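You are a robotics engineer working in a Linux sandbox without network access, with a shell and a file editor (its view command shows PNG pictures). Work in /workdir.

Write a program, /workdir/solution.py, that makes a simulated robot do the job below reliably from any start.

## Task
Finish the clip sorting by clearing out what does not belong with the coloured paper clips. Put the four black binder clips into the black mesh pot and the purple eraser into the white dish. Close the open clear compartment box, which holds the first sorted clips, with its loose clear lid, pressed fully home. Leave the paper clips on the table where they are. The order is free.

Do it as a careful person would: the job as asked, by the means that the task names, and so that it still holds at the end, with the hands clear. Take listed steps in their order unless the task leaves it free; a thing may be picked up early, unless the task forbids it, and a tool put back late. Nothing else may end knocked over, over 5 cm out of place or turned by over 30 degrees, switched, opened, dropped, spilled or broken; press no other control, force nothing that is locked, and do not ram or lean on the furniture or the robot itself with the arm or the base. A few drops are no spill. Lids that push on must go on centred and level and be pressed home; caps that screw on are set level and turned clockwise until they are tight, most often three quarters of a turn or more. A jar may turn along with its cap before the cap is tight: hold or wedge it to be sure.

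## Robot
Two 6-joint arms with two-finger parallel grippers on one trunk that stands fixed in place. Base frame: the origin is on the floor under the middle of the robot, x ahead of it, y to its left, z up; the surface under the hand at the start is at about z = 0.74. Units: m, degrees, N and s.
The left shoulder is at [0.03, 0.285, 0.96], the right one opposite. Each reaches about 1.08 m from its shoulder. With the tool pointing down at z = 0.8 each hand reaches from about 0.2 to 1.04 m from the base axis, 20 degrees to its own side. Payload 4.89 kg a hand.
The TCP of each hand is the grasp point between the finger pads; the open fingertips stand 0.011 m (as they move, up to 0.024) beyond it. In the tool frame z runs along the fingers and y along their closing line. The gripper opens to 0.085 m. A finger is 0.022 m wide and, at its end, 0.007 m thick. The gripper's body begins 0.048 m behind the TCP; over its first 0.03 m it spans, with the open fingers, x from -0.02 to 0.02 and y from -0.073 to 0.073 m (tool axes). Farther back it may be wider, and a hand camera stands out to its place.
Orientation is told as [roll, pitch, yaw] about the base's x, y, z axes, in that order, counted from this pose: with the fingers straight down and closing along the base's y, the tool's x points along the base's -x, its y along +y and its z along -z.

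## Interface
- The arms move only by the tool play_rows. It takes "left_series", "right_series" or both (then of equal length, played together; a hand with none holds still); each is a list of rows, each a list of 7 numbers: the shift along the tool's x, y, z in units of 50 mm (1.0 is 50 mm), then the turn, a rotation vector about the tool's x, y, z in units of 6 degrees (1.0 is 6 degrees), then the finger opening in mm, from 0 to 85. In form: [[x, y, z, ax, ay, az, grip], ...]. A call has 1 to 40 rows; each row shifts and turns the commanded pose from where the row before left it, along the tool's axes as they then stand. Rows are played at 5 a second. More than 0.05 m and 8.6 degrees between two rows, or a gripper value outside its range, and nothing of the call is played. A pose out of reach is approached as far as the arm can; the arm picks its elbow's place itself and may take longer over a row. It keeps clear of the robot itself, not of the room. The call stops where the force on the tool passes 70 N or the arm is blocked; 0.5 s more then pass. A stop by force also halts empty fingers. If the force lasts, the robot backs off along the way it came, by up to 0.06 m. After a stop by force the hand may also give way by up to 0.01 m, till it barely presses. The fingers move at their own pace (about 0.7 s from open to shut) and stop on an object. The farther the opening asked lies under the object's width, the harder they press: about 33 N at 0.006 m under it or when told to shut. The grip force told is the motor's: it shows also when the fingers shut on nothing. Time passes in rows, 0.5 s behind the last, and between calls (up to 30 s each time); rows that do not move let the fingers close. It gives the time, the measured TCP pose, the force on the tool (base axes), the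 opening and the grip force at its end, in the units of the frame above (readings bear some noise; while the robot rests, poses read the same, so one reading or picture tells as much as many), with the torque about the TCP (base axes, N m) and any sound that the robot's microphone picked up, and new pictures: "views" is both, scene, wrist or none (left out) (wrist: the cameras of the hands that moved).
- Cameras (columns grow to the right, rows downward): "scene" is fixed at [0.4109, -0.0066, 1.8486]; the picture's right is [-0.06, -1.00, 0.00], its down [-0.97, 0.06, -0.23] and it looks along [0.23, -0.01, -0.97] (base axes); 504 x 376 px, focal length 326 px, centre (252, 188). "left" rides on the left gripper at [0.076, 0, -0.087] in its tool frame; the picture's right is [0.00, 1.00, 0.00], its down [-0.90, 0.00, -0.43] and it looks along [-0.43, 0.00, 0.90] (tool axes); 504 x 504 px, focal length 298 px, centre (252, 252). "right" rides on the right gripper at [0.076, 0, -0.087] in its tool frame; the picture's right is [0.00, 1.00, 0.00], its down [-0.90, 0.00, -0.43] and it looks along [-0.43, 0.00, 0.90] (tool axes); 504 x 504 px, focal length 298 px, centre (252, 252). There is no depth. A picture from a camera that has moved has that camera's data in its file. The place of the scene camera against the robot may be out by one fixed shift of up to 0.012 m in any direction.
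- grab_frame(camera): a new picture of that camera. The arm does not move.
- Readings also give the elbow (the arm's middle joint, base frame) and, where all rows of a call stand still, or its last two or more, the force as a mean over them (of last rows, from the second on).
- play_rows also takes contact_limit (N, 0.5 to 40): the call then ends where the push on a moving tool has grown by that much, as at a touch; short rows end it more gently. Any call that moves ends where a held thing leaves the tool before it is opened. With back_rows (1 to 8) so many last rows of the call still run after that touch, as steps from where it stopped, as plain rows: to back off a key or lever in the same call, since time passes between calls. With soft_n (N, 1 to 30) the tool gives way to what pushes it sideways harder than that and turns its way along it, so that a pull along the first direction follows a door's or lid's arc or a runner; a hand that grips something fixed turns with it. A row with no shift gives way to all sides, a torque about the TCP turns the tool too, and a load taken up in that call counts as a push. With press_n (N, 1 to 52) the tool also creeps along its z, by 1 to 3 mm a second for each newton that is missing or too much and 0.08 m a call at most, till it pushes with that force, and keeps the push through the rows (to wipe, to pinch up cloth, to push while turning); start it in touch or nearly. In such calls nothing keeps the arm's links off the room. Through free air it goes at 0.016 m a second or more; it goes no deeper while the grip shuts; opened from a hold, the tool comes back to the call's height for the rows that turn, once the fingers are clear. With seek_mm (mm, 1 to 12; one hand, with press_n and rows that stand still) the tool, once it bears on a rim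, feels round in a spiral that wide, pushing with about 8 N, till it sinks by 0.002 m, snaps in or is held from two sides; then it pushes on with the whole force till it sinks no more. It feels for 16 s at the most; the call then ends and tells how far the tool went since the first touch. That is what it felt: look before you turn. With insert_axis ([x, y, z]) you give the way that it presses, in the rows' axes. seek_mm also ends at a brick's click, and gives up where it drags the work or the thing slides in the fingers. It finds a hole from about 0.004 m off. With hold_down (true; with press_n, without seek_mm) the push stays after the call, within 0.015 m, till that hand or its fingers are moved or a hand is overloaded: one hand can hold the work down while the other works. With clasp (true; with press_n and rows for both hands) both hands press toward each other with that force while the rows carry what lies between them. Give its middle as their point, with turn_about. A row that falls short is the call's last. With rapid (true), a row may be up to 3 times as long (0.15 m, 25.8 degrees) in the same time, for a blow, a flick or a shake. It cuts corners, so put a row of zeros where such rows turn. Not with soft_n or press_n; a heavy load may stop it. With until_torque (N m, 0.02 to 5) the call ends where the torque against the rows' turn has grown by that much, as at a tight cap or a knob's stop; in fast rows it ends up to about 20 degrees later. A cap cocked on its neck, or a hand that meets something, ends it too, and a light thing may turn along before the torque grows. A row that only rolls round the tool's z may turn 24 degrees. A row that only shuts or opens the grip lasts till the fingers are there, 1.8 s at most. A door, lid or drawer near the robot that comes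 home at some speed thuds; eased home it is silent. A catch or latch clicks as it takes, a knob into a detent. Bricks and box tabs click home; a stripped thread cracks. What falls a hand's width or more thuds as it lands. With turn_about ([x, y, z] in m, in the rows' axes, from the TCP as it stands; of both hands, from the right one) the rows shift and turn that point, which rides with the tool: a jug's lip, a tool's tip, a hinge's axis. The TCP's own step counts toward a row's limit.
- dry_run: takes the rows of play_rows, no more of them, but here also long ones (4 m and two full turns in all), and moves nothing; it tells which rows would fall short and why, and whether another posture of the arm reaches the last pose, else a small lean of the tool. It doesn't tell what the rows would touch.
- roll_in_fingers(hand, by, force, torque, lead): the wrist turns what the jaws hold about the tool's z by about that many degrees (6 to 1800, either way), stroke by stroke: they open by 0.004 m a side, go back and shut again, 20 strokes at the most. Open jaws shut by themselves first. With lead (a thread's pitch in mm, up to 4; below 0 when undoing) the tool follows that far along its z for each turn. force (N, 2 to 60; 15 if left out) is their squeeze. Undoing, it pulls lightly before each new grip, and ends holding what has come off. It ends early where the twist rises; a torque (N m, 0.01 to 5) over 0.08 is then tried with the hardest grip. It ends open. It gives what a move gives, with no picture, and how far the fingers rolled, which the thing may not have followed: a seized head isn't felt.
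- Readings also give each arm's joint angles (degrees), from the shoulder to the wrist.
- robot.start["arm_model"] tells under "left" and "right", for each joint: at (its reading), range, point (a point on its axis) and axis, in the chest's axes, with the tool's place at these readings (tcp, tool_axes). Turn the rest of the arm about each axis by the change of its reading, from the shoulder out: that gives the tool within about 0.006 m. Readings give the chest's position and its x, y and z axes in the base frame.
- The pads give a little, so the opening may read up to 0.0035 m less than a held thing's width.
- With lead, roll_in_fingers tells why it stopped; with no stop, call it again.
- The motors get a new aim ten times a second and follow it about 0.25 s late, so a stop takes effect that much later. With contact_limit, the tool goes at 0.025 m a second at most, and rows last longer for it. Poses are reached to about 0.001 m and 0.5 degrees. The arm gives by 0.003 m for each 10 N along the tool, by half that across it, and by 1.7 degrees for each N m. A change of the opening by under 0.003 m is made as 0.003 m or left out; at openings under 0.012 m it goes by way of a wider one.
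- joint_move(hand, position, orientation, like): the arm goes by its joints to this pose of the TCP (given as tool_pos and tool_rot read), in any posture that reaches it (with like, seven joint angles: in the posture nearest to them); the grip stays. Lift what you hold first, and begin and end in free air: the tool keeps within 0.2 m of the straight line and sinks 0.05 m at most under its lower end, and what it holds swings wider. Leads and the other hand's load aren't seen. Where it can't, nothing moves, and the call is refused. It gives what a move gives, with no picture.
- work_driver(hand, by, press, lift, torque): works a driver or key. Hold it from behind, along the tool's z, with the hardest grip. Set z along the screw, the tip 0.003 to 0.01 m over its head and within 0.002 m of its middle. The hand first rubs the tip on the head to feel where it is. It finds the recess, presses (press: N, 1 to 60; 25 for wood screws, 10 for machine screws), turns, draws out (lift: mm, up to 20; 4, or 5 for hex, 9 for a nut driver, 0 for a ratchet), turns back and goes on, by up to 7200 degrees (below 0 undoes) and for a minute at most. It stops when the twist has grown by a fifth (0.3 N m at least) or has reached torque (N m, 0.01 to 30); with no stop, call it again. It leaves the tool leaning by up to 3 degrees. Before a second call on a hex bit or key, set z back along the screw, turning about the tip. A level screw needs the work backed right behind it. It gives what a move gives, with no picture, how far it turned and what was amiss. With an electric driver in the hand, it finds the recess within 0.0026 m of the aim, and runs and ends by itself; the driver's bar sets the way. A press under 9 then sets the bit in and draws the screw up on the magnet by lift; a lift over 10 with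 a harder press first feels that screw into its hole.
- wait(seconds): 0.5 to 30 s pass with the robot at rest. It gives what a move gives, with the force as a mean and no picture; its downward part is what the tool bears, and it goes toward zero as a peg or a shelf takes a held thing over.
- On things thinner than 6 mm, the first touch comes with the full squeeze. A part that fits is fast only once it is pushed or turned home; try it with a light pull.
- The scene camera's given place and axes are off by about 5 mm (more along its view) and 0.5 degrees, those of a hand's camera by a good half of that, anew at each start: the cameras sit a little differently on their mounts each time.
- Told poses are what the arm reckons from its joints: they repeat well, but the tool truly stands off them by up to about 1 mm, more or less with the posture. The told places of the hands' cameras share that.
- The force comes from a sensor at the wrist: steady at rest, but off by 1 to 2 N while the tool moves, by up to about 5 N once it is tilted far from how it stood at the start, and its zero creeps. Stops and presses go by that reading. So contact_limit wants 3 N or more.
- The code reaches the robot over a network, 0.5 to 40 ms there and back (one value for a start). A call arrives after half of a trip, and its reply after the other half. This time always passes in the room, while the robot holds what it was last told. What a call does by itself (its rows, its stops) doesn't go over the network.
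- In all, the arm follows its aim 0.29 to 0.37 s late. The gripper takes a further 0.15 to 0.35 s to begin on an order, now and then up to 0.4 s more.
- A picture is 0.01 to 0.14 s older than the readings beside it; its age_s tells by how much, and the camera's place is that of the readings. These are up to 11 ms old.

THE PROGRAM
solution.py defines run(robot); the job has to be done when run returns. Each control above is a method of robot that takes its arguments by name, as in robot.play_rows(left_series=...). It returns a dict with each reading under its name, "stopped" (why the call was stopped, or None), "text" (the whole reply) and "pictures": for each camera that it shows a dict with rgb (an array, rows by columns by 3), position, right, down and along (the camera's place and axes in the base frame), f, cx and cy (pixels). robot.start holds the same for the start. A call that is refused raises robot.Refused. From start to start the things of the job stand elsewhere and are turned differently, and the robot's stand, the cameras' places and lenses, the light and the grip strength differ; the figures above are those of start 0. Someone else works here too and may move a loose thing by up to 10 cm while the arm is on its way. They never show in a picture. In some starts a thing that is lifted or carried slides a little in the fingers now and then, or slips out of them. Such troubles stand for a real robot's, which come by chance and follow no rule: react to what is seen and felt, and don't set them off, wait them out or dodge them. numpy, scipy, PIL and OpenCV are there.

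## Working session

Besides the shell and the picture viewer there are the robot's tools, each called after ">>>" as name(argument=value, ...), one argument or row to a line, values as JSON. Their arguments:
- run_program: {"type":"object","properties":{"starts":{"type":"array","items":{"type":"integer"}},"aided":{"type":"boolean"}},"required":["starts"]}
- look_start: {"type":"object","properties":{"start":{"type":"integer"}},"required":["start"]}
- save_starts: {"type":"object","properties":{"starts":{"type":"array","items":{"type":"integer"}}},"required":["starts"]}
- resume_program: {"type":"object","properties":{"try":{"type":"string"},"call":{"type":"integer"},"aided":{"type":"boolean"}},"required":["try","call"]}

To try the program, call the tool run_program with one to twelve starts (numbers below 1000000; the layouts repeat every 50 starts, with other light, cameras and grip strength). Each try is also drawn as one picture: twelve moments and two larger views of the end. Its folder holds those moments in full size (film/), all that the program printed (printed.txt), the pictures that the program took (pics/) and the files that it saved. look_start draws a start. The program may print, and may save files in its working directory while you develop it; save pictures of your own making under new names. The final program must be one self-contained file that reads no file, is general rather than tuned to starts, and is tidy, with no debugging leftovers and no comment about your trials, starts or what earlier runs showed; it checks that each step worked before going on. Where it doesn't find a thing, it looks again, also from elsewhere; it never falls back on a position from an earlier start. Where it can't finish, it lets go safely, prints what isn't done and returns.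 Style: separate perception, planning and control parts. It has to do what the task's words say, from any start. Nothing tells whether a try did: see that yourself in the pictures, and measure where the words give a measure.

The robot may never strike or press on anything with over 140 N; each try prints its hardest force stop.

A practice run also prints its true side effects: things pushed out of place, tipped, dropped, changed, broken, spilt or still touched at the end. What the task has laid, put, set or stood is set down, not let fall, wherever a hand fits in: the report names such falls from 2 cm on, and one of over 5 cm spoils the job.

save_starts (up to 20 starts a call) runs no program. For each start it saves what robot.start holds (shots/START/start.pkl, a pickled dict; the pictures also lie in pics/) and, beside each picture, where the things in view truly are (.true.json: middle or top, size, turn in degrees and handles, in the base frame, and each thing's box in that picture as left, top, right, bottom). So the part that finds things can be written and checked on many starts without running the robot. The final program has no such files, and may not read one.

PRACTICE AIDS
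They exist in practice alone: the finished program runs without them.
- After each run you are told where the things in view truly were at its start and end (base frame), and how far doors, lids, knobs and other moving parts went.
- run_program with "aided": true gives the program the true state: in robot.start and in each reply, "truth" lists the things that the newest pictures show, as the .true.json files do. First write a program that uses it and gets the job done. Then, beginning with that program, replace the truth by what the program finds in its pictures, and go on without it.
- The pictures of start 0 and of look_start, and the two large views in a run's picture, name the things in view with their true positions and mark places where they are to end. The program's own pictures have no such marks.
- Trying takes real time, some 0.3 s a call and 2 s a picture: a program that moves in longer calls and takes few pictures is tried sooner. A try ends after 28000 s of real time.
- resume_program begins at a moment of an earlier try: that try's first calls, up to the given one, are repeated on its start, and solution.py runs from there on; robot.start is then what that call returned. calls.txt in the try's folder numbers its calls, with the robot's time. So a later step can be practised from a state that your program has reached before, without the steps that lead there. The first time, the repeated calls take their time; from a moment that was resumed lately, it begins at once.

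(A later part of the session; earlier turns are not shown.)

```bash
cd /workdir; cat runs/010_start0/printed.txt; cut -c1-210 runs/010_start0/log.txt | head -170
```

```text
Trying again: the binder clip slipped from the fingers.
The job is done.
  #1 t4.1 r rows17  [0.3399, -0.4196, 1.1997] [0.1, -0.3, -0.2] w0.0853 F[0.1, -0.4, 0.4] M[0.06, 0.02, 0.0]  
  #2 t7.4 l rows13  [0.3994, 0.3599, 1.2199] [0.1, -0.2, -0.1] w0.0853 F[-0.2, -0.1, 0.2] M[0.01, -0.03, -0.01]  
  #3 pic left
  #4 t9.4 l rows6  [0.561, 0.3205, 1.2193] [-0.1, 0.2, -0.2] w0.0853 F[-0.1, 0.0, 0.1] M[0.0, -0.03, 0.01]  
  #5 pic left
  #6 t11.9 l rows9  [0.6208, 0.13, 1.0801] [0.0, -0.1, 0.3] w0.0853 F[-0.2, 0.4, -0.4] M[-0.05, -0.02, 0.01]  
  #7 pic left
  #8 t13.9 l rows6  [0.7899, 0.1102, 1.0797] [0.0, -0.1, 0.3] w0.0853 F[-0.2, -0.1, -0.1] M[0.0, -0.03, -0.01]  
  #9 pic left
  #10 t15.2 l rows3  [0.8401, 0.1097, 1.0798] [0.1, -14.5, -0.2] w0.0853 F[-0.1, -1.1, -0.6] M[0.13, -0.04, 0.06]  
  #11 pic left
  #12 t19.8 l rows19  [0.7202, 0.1106, 1.0997] [-0.2, 0.0, 89.7] w0.0853 F[0.3, 0.0, 0.4] M[0.0, 0.04, -0.01]  
  #13 pic left
  #14 t27.3 l rows34  [0.5398, 0.1392, 0.9802] [-0.1, -0.2, -79.6] w0.0853 F[0.0, -0.2, -0.4] M[0.04, 0.01, 0.02]  
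  #15 pic left
  #16 t31.2 l rows16  [0.4296, 0.1606, 1.0798] [0.1, -0.3, -0.3] w0.0853 F[0.6, -0.1, -0.2] M[0.03, 0.08, 0.0]  
  #17 pic left
mount_error [0.0026, -0.0011, -0.0045, 0.0041, -0.0006, 0.0041] 5.5s
  #18 t40.5 l rows15  [0.3402, 0.4195, 1.2008] [0.1, 0.2, 0.1] w0.0853 F[-0.1, -0.9, -0.2] M[0.14, -0.03, 0.01]  
  #19 t42.0 r rows4  [0.3999, -0.3602, 1.2195] [-0.4, 0.4, 0.1] w0.0853 F[0.1, -0.5, 0.2] M[0.04, -0.02, 0.0]  
  #20 pic right
  #21 t43.9 r rows6  [0.5604, -0.3191, 1.2204] [0.1, -0.1, 0.0] w0.0853 F[-0.1, -0.5, 0.2] M[0.07, -0.03, 0.01]  
  #22 pic right
  #23 t46.5 r rows9  [0.6195, -0.1295, 1.0807] [0.2, 0.1, 0.0] w0.0853 F[0.3, -0.4, 0.5] M[0.05, 0.02, 0.01]  
  #24 pic right
  #25 t48.4 r rows6  [0.7897, -0.11, 1.0807] [0.1, -0.2, 0.0] w0.0853 F[0.2, -0.4, 0.6] M[0.04, 0.03, 0.02]  
  #26 pic right
  #27 t49.7 r rows3  [0.8404, -0.1106, 1.0802] [0.1, -14.8, 0.0] w0.0853 F[0.8, 0.0, 0.9] M[-0.01, 0.13, -0.01]  
  #28 pic right
  #29 t54.3 r rows19  [0.72, -0.1095, 1.1001] [0.2, -0.3, -89.8] w0.0853 F[0.6, -0.4, -0.1] M[0.06, 0.07, 0.0]  
  #30 pic right
  #31 t61.8 r rows34  [0.5394, -0.1395, 0.9801] [0.0, -0.3, 79.7] w0.0853 F[0.6, -0.6, 0.1] M[0.1, 0.06, 0.02]  
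  #32 pic right
  #33 t65.8 r rows16  [0.431, -0.1591, 1.0797] [-0.2, 0.0, 0.3] w0.0853 F[0.3, -0.1, 0.1] M[0.05, 0.03, 0.0]  
  #34 pic right
mount_error [0.001, 0.0007, -0.003, -0.0025, -0.0049, 0.0041] 5.5s
STOCK 30s 
    pot 0.89 [0.6103, -0.2338, 0.74] [0.0, 0.0, 0.0] 
    dish 0.99 [0.9953, -0.2715, 0.74] [0.0, 0.0, 0.0] 
    box 0.89 [0.4906, 0.1006, 0.74] [90.1, 0.0, 0.0] 
    eraser 0.92 [1.0033, 0.2148, 0.746] [-164.3, 0.0, 0.0] 
    lid 0.88 [0.5406, -0.06, 0.74] [89.8, 0.0, 0.0] 
    binder clip 0.91 [0.8345, -0.1037, 0.7469] [-2.5, 8.0, 0.0] 
    binder clip 0.91 [0.8098, 0.2771, 0.7469] [-88.0, 8.0, -0.0] 
    binder clip 0.90 [0.6578, 0.0388, 0.7469] [-71.9, 8.0, 0.0] 
    binder clip 0.86 [0.7599, 0.0031, 0.7469] [-49.3, 8.0, 0.0] 
    alike [([0.97, 0.36], np.float64(0.65))] in dish False
plan_transfer lid 0.88 [0.5406, -0.06, 0.74] [89.8, 0.0, 0.0] -> side 1.0 w0.059 c0.0/0.0 axis[ 0.  0. -1.] relay None 0.0s
plan_path [[0.34, -0.42, 1.2]] 0.2s
  #35 t98.7 r rows11  [0.3384, -0.4202, 1.2007] [-0.2, -0.1, 0.0] w0.0853 F[0.4, -0.3, 0.6] M[0.05, 0.05, 0.02]  
plan_path [[0.4, 0.28, 0.98], [0.48, 0.08, 0.98], [0.54, -0.06, 0.81]] 0.2s
  #36 t107.6 l rows40  [0.4999, 0.0379, 0.9242] [-0.1, 0.1, 95.9] w0.0853 F[0.1, 0.1, -0.1] M[-0.02, 0.0, 0.02]  
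  #37 t109.3 l rows5  [0.5416, -0.0597, 0.8049] [0.0, -0.1, 89.9] w0.0853 F[-0.2, 0.0, 0.3] M[0.0, -0.02, 0.02]  
  #38 pic left
      truth pen pot [0.61, -0.233, 0.789] 86.0 0
      truth box lid [0.54, -0.06, 0.743] -90.0 0
find_again lid 0.94 [0.5402, -0.0592, 0.74] [90.0, 0.0, 0.0] moved [-0.4  0.8  0. ] 0.1s
  #39 t110.7 l rows3  [0.5396, -0.059, 0.7859] [0.0, -0.1, 89.9] w0.0751 F[0.1, 0.0, 0.1] M[0.01, 0.0, 0.03]  
  #40 t115.1 l rows18 {'contact_limit': 4.0} [0.54, -0.0598, 0.7545] [0.0, 0.0, 89.9] w0.0751 F[-0.1, 0.1, 0.6] M[-0.01, -0.01, 0.02] stopped in row 18 (left hand): the force on the tool changed by as much as w
  #41 t116.0 l rows1  [0.5401, -0.06, 0.7598] [-0.1, 0.0, 89.9] w0.0751 F[0.1, 0.1, -0.7] M[-0.02, 0.0, -0.01]  
  #42 t118.2 l rows2  [0.5401, -0.0599, 0.7598] [0.0, 0.3, 89.9] w0.0588 F[-0.1, 0.4, -0.5] M[-0.06, -0.03, 0.0]  
  #43 t120.1 l rows6  [0.5397, -0.0595, 0.8048] [-0.1, -0.1, 89.9] w0.0588 F[0.1, -0.2, -0.9] M[0.05, -0.01, -0.01]  
  #44 pic left
      truth pen pot [0.61, -0.233, 0.789] 86.0 0
      truth box lid [0.54, -0.06, 0.788] -90.0 1
find_in_hand lid 0.89 [0.54, -0.0585, 0.7844] [90.1, -0.9, -0.0] slid [-0.2 -0.1  0.6] [ 0.  -0.8 -0.1] 0.1s
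plan_path [[0.49, 0.1, 0.81]] 0.2s
  #45 t122.9 l rows9  [0.4907, 0.0991, 0.8049] [-0.1, 0.7, 89.9] w0.0588 F[-0.3, -0.3, -0.3] M[0.03, -0.07, 0.01]  
  #46 pic left
      truth compartment box [0.49, 0.103, 0.75] -90.0 0
      truth binder clip [0.662, 0.024, 0.748] -162.0 0
      truth box lid [0.491, 0.099, 0.788] -90.0 1
find_in_hand lid 0.87 [0.4904, 0.1003, 0.7844] [89.9, -0.3, -0.0] slid [-0.5  0.5  0. ] [ 0.  -0.2  0.2] 0.1s
find_again box 0.95 [0.4898, 0.1011, 0.74] [90.1, 0.0, 0.0] moved [-0.8  0.5  0. ] 0.1s
  #47 t124.2 l rows2  [0.4899, 0.1002, 0.7893] [-0.1, 1.2, 90.4] w0.0588 F[0.0, 0.4, -0.2] M[-0.07, 0.0, 0.02]  
  #48 t125.1 l rows1  [0.49, 0.1, 0.7894] [-0.1, 0.9, 89.9] w0.0588 F[-0.1, 0.6, 0.0] M[-0.08, -0.02, 0.02]  
  #49 t128.1 l rows12 {'contact_limit': 4.0} [0.49, 0.1, 0.7779] [-0.1, 0.7, 89.9] w0.0588 F[-0.3, 0.2, 1.2] M[-0.05, -0.05, 0.02] stopped in row 12 (left hand): the force on the tool changed by as much as was 
  #50 t130.0 l rows6 {'press_n': 22} [0.4911, 0.0996, 0.7761] [0.0, 0.6, 89.9] w0.0588 F[-3.7, 2.2, 23.1] M[0.09, 0.25, 0.01]  ['heard: snap']
  #51 t132.3 l rows2  [0.4911, 0.0994, 0.7766] [-0.1, 0.6, 89.9] w0.0748 F[-0.4, 0.5, 0.4] M[-0.07, -0.07, 0.02]  
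  #52 t134.2 l rows6  [0.4893, 0.1, 0.8136] [-0.1, 1.1, 90.4] w0.0748 F[0.0, 0.5, -0.8] M[-0.08, -0.01, -0.02]  
  #53 t135.3 l rows2  [0.4894, 0.1009, 0.8223] [-0.1, 1.1, 89.9] w0.0748 F[-0.6, 0.6, -0.7] M[-0.09, -0.1, -0.01]  
  #54 t136.2 l rows1  [0.4903, 0.0998, 0.8221] [-0.1, 1.1, 90.4] w0.0748 F[-0.5, 0.3, -0.9] M[-0.05, -0.08, -0.01]  
plan_transfer binder clip 0.91 [0.8345, -0.1037, 0.7469] [-2.5, 8.0, 0.0] -> side -1.0 w0.032 c0.0/0.0 axis[ 0.  0. -1.] relay None 0.0s
plan_path [[0.34, 0.42, 1.2]] 0.2s
  #55 t141.8 l rows23  [0.3404, 0.4198, 1.2001] [0.0, -0.2, 0.0] w0.0847 F[-0.2, 0.0, -0.2] M[0.01, -0.05, 0.0]  
plan_path [[0.84, -0.1, 0.81]] 0.2s
  #56 t147.6 r rows25  [0.8368, -0.1036, 0.8109] [-0.2, -0.2, -2.4] w0.0853 F[0.0, -0.1, 0.7] M[0.01, -0.02, 0.05]  
  #57 pic right
      truth binder clip [0.849, -0.104, 0.748] -92.0 0
      truth pen pot [0.61, -0.233, 0.789] 86.0 0
      truth binder clip [0.769, -0.009, 0.748] -139.0 0
      truth binder clip [0.662, 0.024, 0.748] -162.0 0
find_again binder clip 0.96 [0.8344, -0.1044, 0.7469] [-2.4, 8.0, 0.0] moved [-0.1 -0.7  0. ] 0.1s
  #58 t149.1 r rows3  [0.8361, -0.1041, 0.7928] [0.3, 0.3, -2.4] w0.0479 F[0.2, -0.1, 0.8] M[0.01, 0.02, 0.03]  
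  #59 t150.0 r rows1  [0.8363, -0.1042, 0.7928] [-0.3, -0.3, -2.4] w0.0479 F[-0.1, 0.0, 0.6] M[0.01, -0.04, 0.02]  
  #60 t150.9 r rows1  [0.8361, -0.1054, 0.793] [0.2, 0.2, -2.4] w0.0483 F[0.4, -0.6, 0.9] M[0.07, 0.04, 0.03]  
  #61 t154.4 r rows14 {'contact_limit': 4.0} [0.8363, -0.1043, 0.7661] [0.2, 0.2, -2.4] w0.0479 F[0.3, -0.8, 0.6] M[0.11, 0.01, 0.04]  
  #62 t156.5 r rows2  [0.8364, -0.1042, 0.7664] [-0.2, -0.1, -2.4] w0.032 F[0.0, 0.0, 2.9] M[-0.05, -0.02, 0.03]  
  #63 t158.4 r rows6  [0.8364, -0.1043, 0.8107] [0.4, 0.4, -2.4] w0.032 F[-0.2, -0.3, 0.1] M[0.04, -0.04, 0.01]  
  #64 pic right
      truth binder clip [0.849, -0.104, 0.793] -93.0 1
      truth pen pot [0.61, -0.233, 0.789] 86.0 0
      truth binder clip [0.769, -0.009, 0.748] -139.0 0
      truth binder clip [0.662, 0.024, 0.748] -162.0 0
find_in_hand binder clip 0.99 [0.8337, -0.1044, 0.7917] [-2.6, 7.7, 0.2] slid [ 0.7 -0.  -0.2] [ 0.  -0.5  0.2] 0.1s
plan_path [[0.77, -0.14, 0.89], [0.67, -0.19, 0.89], [0.6, -0.23, 0.88]] 0.2s
  #65 t163.1 r rows18  [0.6033, -0.2327, 0.8835] [0.0, 0.1, -7.5] w0.032 F[0.2, -0.4, 0.1] M[0.06, 0.02, 0.01]  
  #66 pic right
      truth binder clip [0.616, -0.234, 0.865] -98.0 0
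      truth pen pot [0.61, -0.233, 0.789] 86.0 0
find_in_hand binder clip 0.49 [0.6005, -0.233, 0.8649] [-7.8, 6.0, -0.2] slid [ 0.2 -0.3 -0.5] [-0.  -1.5  0. ] 0.2s
find_again pot 0.81 [0.6098, -0.2337, 0.74] [0.0, 0.0, 0.0] moved [-0.5  0.   0. ] 0.1s
  #67 t164.3 r rows1  [0.6023, -0.2325, 0.884] [0.0, -0.4, -7.5] w0.032 F[0.3, -0.4, 0.1] M[0.06, 0.04, 0.01]  
  #68 t165.2 r rows1  [0.6034, -0.2327, 0.884] [0.0, 0.1, -7.5] w0.032 F[0.4, -0.2, -0.1] M[0.03, 0.03, 0.01]  
  #69 t168.7 r rows14 {'contact_limit': 3} [0.6035, -0.2326, 0.8377] [0.0, 0.1, -7.5] w0.032 F[0.3, -0.1, 0.5] M[0.0, 0.03, 0.03]  
  #70 t171.0 r rows2  [0.6034, -0.2326, 0.8377] [0.0, 0.1, -7.5] w0.0367 F[0.4, 0.1, 0.5] M[-0.02, 0.03, 0.03]  
  #71 t172.9 r rows6  [0.6022, -0.2333, 0.884] [0.0, 0.1, -7.5] w0.0367 F[0.2, -0.2, 0.4] M[0.03, 0.02, 0.0]  
plan_transfer binder clip 0.90 [0.6578, 0.0388, 0.7469] [-71.9, 8.0, 0.0] -> side 1.0 w0.032 c0.0/0.0 axis[ 0.  0. -1.] relay None 0.1s
plan_path [[0.34, -0.42, 1.2]] 0.2s
  #72 t177.0 r rows16  [0.3398, -0.4188, 1.1993] [0.0, -0.2, 0.0] w0.0853 F[0.3, -0.3, 0.4] M[0.02, 0.04, 0.01]  
plan_path [[0.66, 0.04, 0.81]] 0.2s
  #73 t183.2 l rows26  [0.6565, 0.0372, 0.8105] [0.0, 0.2, -72.0] w0.0847 F[0.1, 0.6, 0.0] M[-0.08, 0.01, 0.0]  
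  #74 t184.0 l rows1  [0.6588, 0.0371, 0.8115] [0.0, 0.2, -71.9] w0.0847 F[-0.1, 0.4, -0.3] M[-0.07, -0.02, -0.01]  
  #75 pic left
      truth compartment box [0.491, 0.102, 0.75] -90.0 0
      truth binder clip [0.769, -0.009, 0.748] -139.0 0
      truth binder clip [0.662, 0.024, 0.748] -162.0 0
      truth box lid [0.491, 0.099, 0.76] -90.0 0
find_again binder clip 0.95 [0.6574, 0.0392, 0.7469] [-71.8, 8.0, -0.0] moved [-0.5  0.4  0. ] 0.1s
  #76 t185.5 l rows3  [0.6576, 0.0371, 0.7931] [-0.2, -0.3, -71.9] w0.0479 F[0.4, 0.2, 0.2] M[-0.04, 0.04, 0.01]  
  #77 t186.4 l rows1  [0.6588, 0.037, 0.7923] [0.0, 0.2, -71.9] w0.0479 F[-0.5, 0.1, 0.2] M[0.0, -0.08, -0.01]  
  #78 t187.3 l rows1  [0.6575, 0.0369, 0.7919] [0.0, 0.2, -71.9] w0.0479 F[-0.3, 0.2, 0.6] M[-0.03, -0.06, -0.01]  
  #79 t190.6 l rows13 {'contact_limit': 4.0} [0.6585, 0.0373, 0.7678] [-0.2, -0.3, -71.9] w0.0479 F[-0.3, 0.1, 0.1] M[-0.03, -0.06, 0.02]  
  #80 t192.3 l rows2  [0.6584, 0.0373, 0.7679] [0.3, -0.4, -71.9] w0.032 F[0.3, 0.4, 0.2] M[-0.08, 0.05, 0.02]  
  #81 t194.2 l rows6  [0.6583, 0.0372, 0.812] [-0.2, -0.3, -71.9] w0.032 F[0.0, 0.1, -0.9] M[-0.02, -0.01, -0.01]  
  #82 pic left
      truth compartment box [0.491, 0.102, 0.75] -90.0 0
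      truth binder clip [0.769, -0.009, 0.748] -139.0 0
      truth binder clip [0.662, 0.024, 0.793] -162.0 0
      truth box lid [0.491, 0.099, 0.76] -90.0 0
find_in_hand binder clip 0.94 [0.6576, 0.0392, 0.7912] [-72.1, 7.2, 0.0] slid [-0.   0.5 -0.2] [-0.  -0.8  0.3] 0.1s
plan_path [[0.64, -0.04, 0.89], [0.62, -0.15, 0.89], [0.61, -0.23, 0.89]] 0.2s
  #83 t198.8 l rows18  [0.611, -0.2271, 0.8858] [-0.4, -0.2, -89.7] w0.032 F[0.1, 0.5, -0.3] M[-0.09, 0.01, 0.01]  
  #84 t199.7 l rows1  [0.6101, -0.2267, 0.8857] [0.1, 0.3, -90.2] w0.032 F[-0.1, 0.2, -0.2] M[-0.03, -0.01, 0.0]  
  #85 pic left
      truth binder clip [0.616, -0.234, 0.752] -93.0 0
      truth pen pot [0.61, -0.233, 0.789] 86.0 0
      truth binder clip [0.61, -0.24, 0.866] 180.0 1
find_in_hand binder clip 0.71 [0.6101, -0.2244, 0.8652] [-90.5, 8.5, 0.3] slid [-0.1 -0.  -0.3] [0.  0.7 0.1] 0.1s
find_again pot 0.85 [0.6103, -0.2319, 0.74] [0.0, 0.0, 0.0] moved [0.5 1.8 0. ] 0.1s
  #86 t200.8 l rows1  [0.6101, -0.2248, 0.8859] [0.1, -0.2, -89.7] w0.032 F[-0.4, 0.0, -0.2] M[0.0, -0.06, -0.01]  
  #87 t201.7 l rows1  [0.6105, -0.2248, 0.8847] [0.1, 0.3, -90.2] w0.032 F[-0.2, -0.1, -0.5] M[0.01, -0.05, 0.0]  
  #88 t202.6 l rows1  [0.6101, -0.2246, 0.8858] [0.1, -0.2, -90.2] w0.032 F[0.0, -0.4, -0.6] M[0.05, 0.0, 0.01]  
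  #89 t206.3 l rows15 {'contact_limit': 3} [0.6102, -0.2248, 0.838] [0.0, -0.2, -89.7] w0.032 F[0.4, 0.2, 0.3] M[-0.02, 0.06, 0.01]  
  #90 t207.8 l rows2  [0.6103, -0.2248, 0.838] [-0.5, -0.1, -89.7] w0.0367 F[0.2, -0.1, 0.0] M[0.02, 0.04, 0.01]  
  #91 t209.7 l rows6  [0.6093, -0.2249, 0.8852] [0.2, 0.0, -90.1] w0.0367 F[0.0, 0.4, -0.1] M[-0.05, 0.0, -0.01]  
plan_transfer binder clip 0.86 [0.7599, 0.0031, 0.7469] [-49.3, 8.0, 0.0] -> side 1.0 w0.032 c0.0/0.0 axis[ 0.  0. -1.] relay None 0.1s
plan_path [[0.65, -0.16, 0.89], [0.72, -0.07, 0.89], [0.76, 0.0, 0.81]] 0.2s
  #92 t213.3 l rows13  [0.7618, 0.0016, 0.8121] [0.2, -0.1, -49.4] w0.0853 F[-0.2, -0.2, -0.3] M[0.02, -0.04, 0.0]  
  #93 pic left
      truth binder clip [0.769, -0.009, 0.748] -139.0 0
find_again binder clip 0.94 [0.7592, 0.0035, 0.7469] [-49.3, 8.0, 0.0] moved [-0.6  0.5  0. ] 0.1s
  #94 t215.3 l rows3  [0.76, 0.0016, 0.7925] [-0.1, 0.2, -49.4] w0.0483 F[0.0, 0.4, 0.2] M[-0.04, -0.01, 0.0]  
  #95 t216.2 l rows1  [0.7613, 0.0029, 0.7924] [-0.1, 0.2, -49.4] w0.0483 F[0.2, -0.1, 0.2] M[0.01, 0.02, 0.01]  
  #96 t217.1 l rows1  [0.7602, 0.0016, 0.7931] [0.3, -0.1, -49.4] w0.0483 F[0.2, 0.2, -0.1] M[-0.03, 0.03, 0.0]  
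  #97 t220.7 l rows14 {'contact_limit': 4.0} [0.7603, 0.0015, 0.7664] [0.0, -0.3, -49.0] w0.0483 F[0.2, 0.2, -0.1] M[-0.04, 0.0, 0.02]  
  #98 t222.8 l rows2  [0.7603, 0.0015, 0.7664] [0.0, -0.3, -49.0] w0.032 F[0.3, 0.3, 0.1] M[-0.03, 0.0, 0.01]  
  #99 t224.7 l rows6  [0.7602, 0.0017, 0.8112] [-0.4, 0.0, -49.0] w0.032 F[-0.1, -0.2, -1.1] M[0.03, -0.03, -0.01]  
  #100 pic left
      truth binder clip [0.769, -0.009, 0.793] -139.0 0
```

View /workdir/runs/010_start3/film.png

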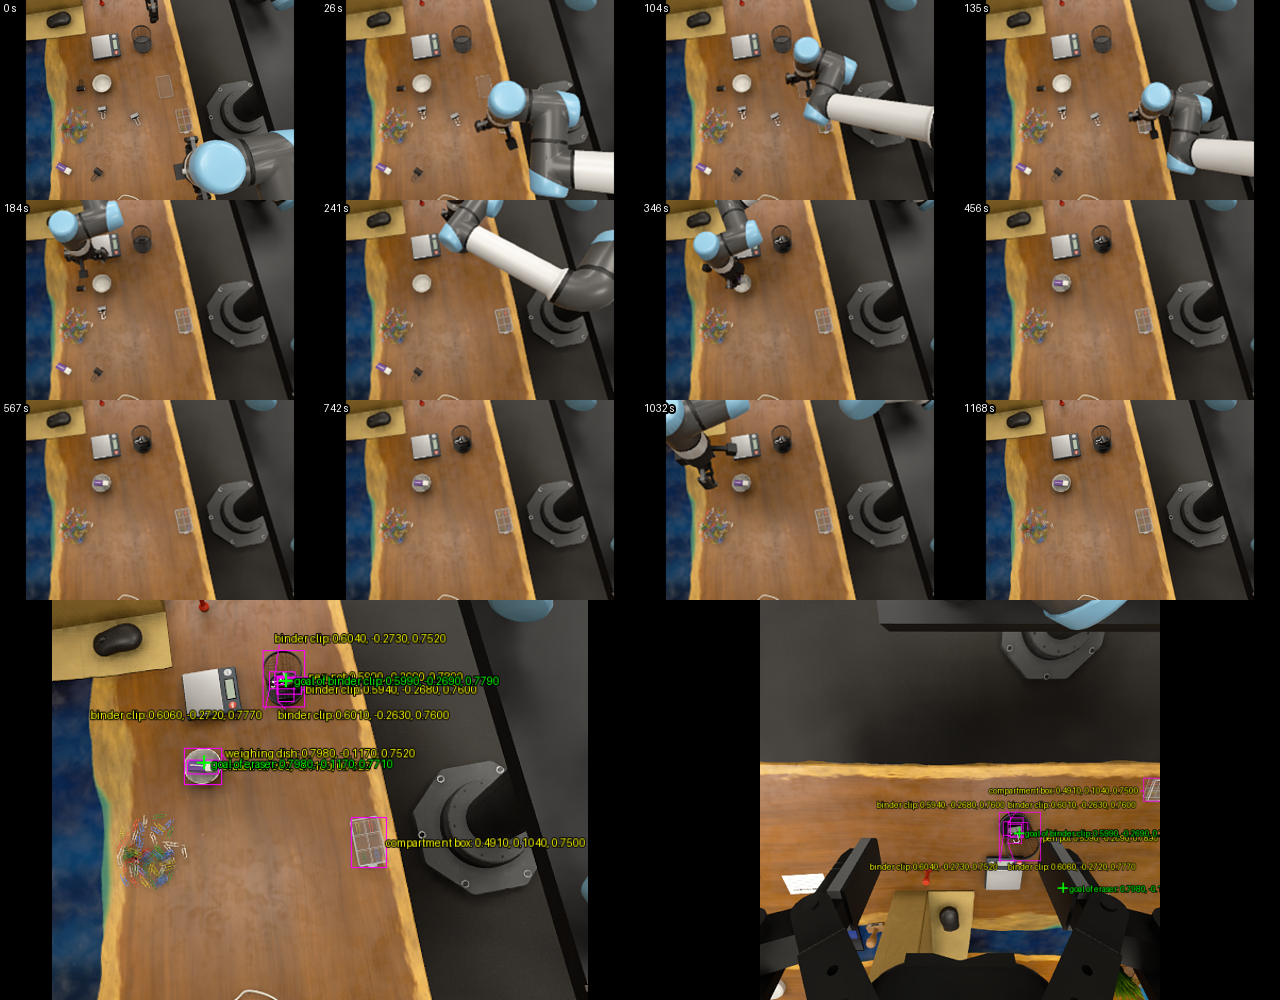

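```bash
cd /workdir; grep -v "^  #\|truth" runs/010_start3/log.txt | cut -c1-220 | sed -n '1,400p' | grep -v "^plan_path\|find_in_hand" 
```

```text
mount_error [0.0023, -0.0002, -0.0059, -0.0018, 0.0016, 0.0046] 5.3s
mount_error [-0.0003, 0.0003, -0.0046, 0.0043, 0.0022, 0.0005] 5.3s
STOCK 32s 
    pot 0.85 [0.5999, -0.269, 0.74] [0.0, 0.0, 0.0] 
    dish 0.99 [0.797, -0.1138, 0.74] [0.0, 0.0, 0.0] 
    box 0.85 [0.4909, 0.1008, 0.74] [90.1, 0.0, 0.0] 
    eraser 0.96 [0.9883, 0.1997, 0.746] [141.8, 0.0, 0.0] 
    lid 0.83 [0.5408, -0.0595, 0.74] [90.1, 0.0, 0.0] 
    binder clip 0.86 [0.8906, -0.1132, 0.7469] [-95.1, 8.0, 0.0] 
    binder clip 0.83 [0.6855, 0.0439, 0.7469] [106.2, 8.0, 0.0] 
    binder clip 0.82 [0.8577, 0.236, 0.7469] [43.9, 8.0, -0.0] 
    binder clip 0.80 [0.8118, -0.0097, 0.7469] [89.8, 8.0, 0.0] 
    alike [] in dish False
plan_transfer lid 0.83 [0.5408, -0.0595, 0.74] [90.1, 0.0, 0.0] -> side 1.0 w0.059 c0.0/0.0 axis[ 0.  0. -1.] relay None 0.0s
find_again lid 0.88 [0.5403, -0.0595, 0.74] [90.0, 0.0, 0.0] moved [-0.5  0.   0. ] 0.0s
find_again box 0.92 [0.4901, 0.1006, 0.74] [90.0, 0.0, 0.0] moved [-0.8 -0.1  0. ] 0.1s
plan_transfer binder clip 0.83 [0.6855, 0.0439, 0.7469] [106.2, 8.0, 0.0] -> side -1.0 w0.032 c0.0/0.0 axis[ 0.  0. -1.] relay None 0.1s
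find_again binder clip 0.86 [0.6846, 0.0455, 0.7469] [106.2, 8.0, 0.0] moved [-0.9  1.6  0. ] 0.1s
find_again pot 0.86 [0.5992, -0.268, 0.74] [0.0, 0.0, 0.0] moved [-0.7  1.   0. ] 0.1s
plan_transfer binder clip 0.86 [0.8906, -0.1132, 0.7469] [-95.1, 8.0, 0.0] -> side -1.0 w0.032 c0.2/0.2 axis[-0.01 -0.09 -1.  ] relay None 0.0s
find_again binder clip 0.66 [0.8897, -0.1137, 0.7469] [-96.8, 8.0, 0.0] moved [-1.  -0.5  0. ] 1.9s
find_again pot 0.86 [0.5992, -0.2686, 0.74] [0.0, 0.0, 0.0] moved [-0.  -0.6  0. ] 0.1s
plan_transfer binder clip 0.80 [0.8118, -0.0097, 0.7469] [89.8, 8.0, 0.0] -> side 1.0 w0.032 c0.0/0.0 axis[ 0.  0. -1.] relay None 0.1s
find_again binder clip 0.82 [0.8122, -0.0106, 0.7469] [87.8, 8.0, -0.0] moved [ 0.4 -0.9  0. ] 0.1s
find_again pot 0.85 [0.6004, -0.2688, 0.74] [0.0, 0.0, 0.0] moved [ 1.2 -0.2  0. ] 0.1s
plan_transfer binder clip 0.82 [0.8577, 0.236, 0.7469] [43.9, 8.0, -0.0] -> side 1.0 w0.032 c0.2/0.2 axis[ 0.13  0.12 -0.98] relay None 0.0s
find_again binder clip 0.96 [0.8571, 0.2354, 0.7469] [43.3, 8.0, 0.0] moved [-0.6 -0.7  0. ] 0.1s
find_again pot 0.81 [0.5996, -0.2688, 0.74] [0.0, 0.0, 0.0] moved [-0.7 -0.   0. ] 0.1s
plan_transfer eraser 0.00 [0.78, 0.1, 0.746] [179.3, 0.0, 0.0] -> side -1.0 w0.022 c0.0/0.3 axis[ 0.  0. -1.] relay None 0.4s
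plan_transfer eraser 0.96 [0.9883, 0.1997, 0.746] [141.8, 0.0, 0.0] -> side 1.0 w0.062 c2.3/5.6 axis[ 0.31  0.39 -0.87] relay [0.78 0.1 ] 0.7s
find_again eraser 0.97 [0.9864, 0.1986, 0.746] [142.6, 0.0, 0.0] moved [-1.9 -1.1  0. ] 0.1s
plan_transfer eraser 0.00 [0.7802, 0.0988, 0.746] [179.4, 0.0, 0.0] -> side -1.0 w0.022 c0.0/0.3 axis[ 0.  0. -1.] relay None 0.3s
find_again eraser 0.94 [0.7797, 0.1006, 0.746] [-179.4, 0.0, 0.0] moved [-0.5  1.7  0. ] 0.1s
find_again dish 0.99 [0.7951, -0.1135, 0.74] [0.0, 0.0, 0.0] moved [-1.9  0.3  0. ] 0.0s
STOCK 28s 
    pot 0.81 [0.5999, -0.2688, 0.74] [0.0, 0.0, 0.0] 
    dish 0.99 [0.7991, -0.1153, 0.74] [0.0, 0.0, 0.0] 
    box 0.68 [0.4917, 0.1015, 0.74] [90.0, 0.0, 0.0] 
    binder clip 0.63 [0.9661, 0.3551, 0.749] [143.7, -90.0, 0.0] 
    alike [] in dish False
plan_transfer binder clip 0.63 [0.9661, 0.3551, 0.749] [143.7, -90.0, 0.0] -> side 1.0 w0.016 c7.5/7.5 axis[ 0.32  0.64 -0.7 ] relay None 0.1s
find_again None 1.9s
find_again None 1.0s
SETBACK the binder clip is not where it was
STOCK 23s 
    pot 0.83 [0.5999, -0.2682, 0.74] [0.0, 0.0, 0.0] 
    dish 0.99 [0.799, -0.1154, 0.74] [0.0, 0.0, 0.0] 
    box 0.65 [0.4916, 0.1012, 0.74] [89.9, 0.0, 0.0] 
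    alike [] in dish True
STOCK 29s 
    pot 0.86 [0.6001, -0.2689, 0.74] [0.0, 0.0, 0.0] 
    dish 0.99 [0.7992, -0.1154, 0.74] [0.0, 0.0, 0.0] 
    box 0.75 [0.4915, 0.1015, 0.74] [89.9, 0.0, 0.0] 
    alike [] in dish False
STOCK 29s 
    pot 0.81 [0.6001, -0.2687, 0.74] [0.0, 0.0, 0.0] 
    dish 0.99 [0.7991, -0.1155, 0.74] [0.0, 0.0, 0.0] 
    box 0.66 [0.4915, 0.1016, 0.74] [90.0, 0.0, 0.0] 
    binder clip 0.64 [0.9711, 0.3702, 0.749] [-36.1, -90.0, 0.0] 
    alike [] in dish False
plan_transfer binder clip 0.64 [0.9711, 0.3702, 0.749] [-36.1, -90.0, 0.0] -> side 1.0 w0.016 c8.9/8.9 axis[ 0.42  0.57 -0.71] relay None 0.1s
find_again binder clip 0.67 [1.0797, 0.3407, 0.749] [-97.5, -90.0, 0.0] moved [108.5 -29.5   0. ] 1.6s
plan_transfer binder clip 0.64 [1.0797, 0.3407, 0.749] [-97.5, -90.0, 0.0] -> side 1.0 w0.016 c54.4/54.4 axis[ 0.7  -0.09 -0.71] relay None 0.1s
find_again binder clip 0.64 [1.081, 0.3411, 0.749] [-99.6, -90.0, 0.0] moved [1.3 0.3 0. ] 1.6s
SETBACK the fingers missed the binder clip
STOCK 25s 
    pot 0.83 [0.6, -0.268, 0.74] [0.0, 0.0, 0.0] 
    dish 0.99 [0.7989, -0.1152, 0.74] [0.0, 0.0, 0.0] 
    box 0.68 [0.4918, 0.1013, 0.74] [90.1, 0.0, 0.0] 
    alike [] in dish True
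STOCK 26s 
    pot 0.85 [0.6, -0.2686, 0.74] [0.0, 0.0, 0.0] 
    dish 0.99 [0.7989, -0.115, 0.74] [0.0, 0.0, 0.0] 
    box 0.81 [0.4918, 0.1015, 0.74] [89.9, 0.0, 0.0] 
    binder clip 0.61 [0.933, 0.0503, 0.7469] [108.4, 8.0, 0.0] 
    alike [] in dish False
plan_transfer binder clip 0.61 [0.933, 0.0503, 0.7469] [108.4, 8.0, 0.0] -> side 1.0 w0.032 c0.4/0.4 axis[ 0.08 -0.25 -0.97] relay None 0.0s
find_again binder clip 0.66 [0.9479, 0.0635, 0.756] [115.7, 0.0, 90.0] moved [14.9 13.2  9.1] 2.1s
plan_transfer binder clip 0.61 [0.9479, 0.0635, 0.756] [115.7, 0.0, 90.0] -> side 1.0 w0.016 c0.5/0.5 axis[ 0.15 -0.31 -0.94] relay None 0.0s
find_again binder clip 0.61 [0.9499, 0.0693, 0.756] [118.4, -0.0, 90.0] moved [2.  5.8 0. ] 2.3s
SETBACK the fingers missed the binder clip
STOCK 29s 
    pot 0.81 [0.5999, -0.2687, 0.74] [0.0, 0.0, 0.0] 
    dish 0.99 [0.799, -0.1155, 0.74] [0.0, 0.0, 0.0] 
    box 0.79 [0.4917, 0.1013, 0.74] [90.0, 0.0, 0.0] 
    alike [] in dish False
STOCK 26s 
    pot 0.83 [0.6001, -0.2681, 0.74] [0.0, 0.0, 0.0] 
    dish 0.99 [0.7991, -0.1155, 0.74] [0.0, 0.0, 0.0] 
    box 0.69 [0.4915, 0.1014, 0.74] [90.1, 0.0, 0.0] 
    alike [] in dish True
```

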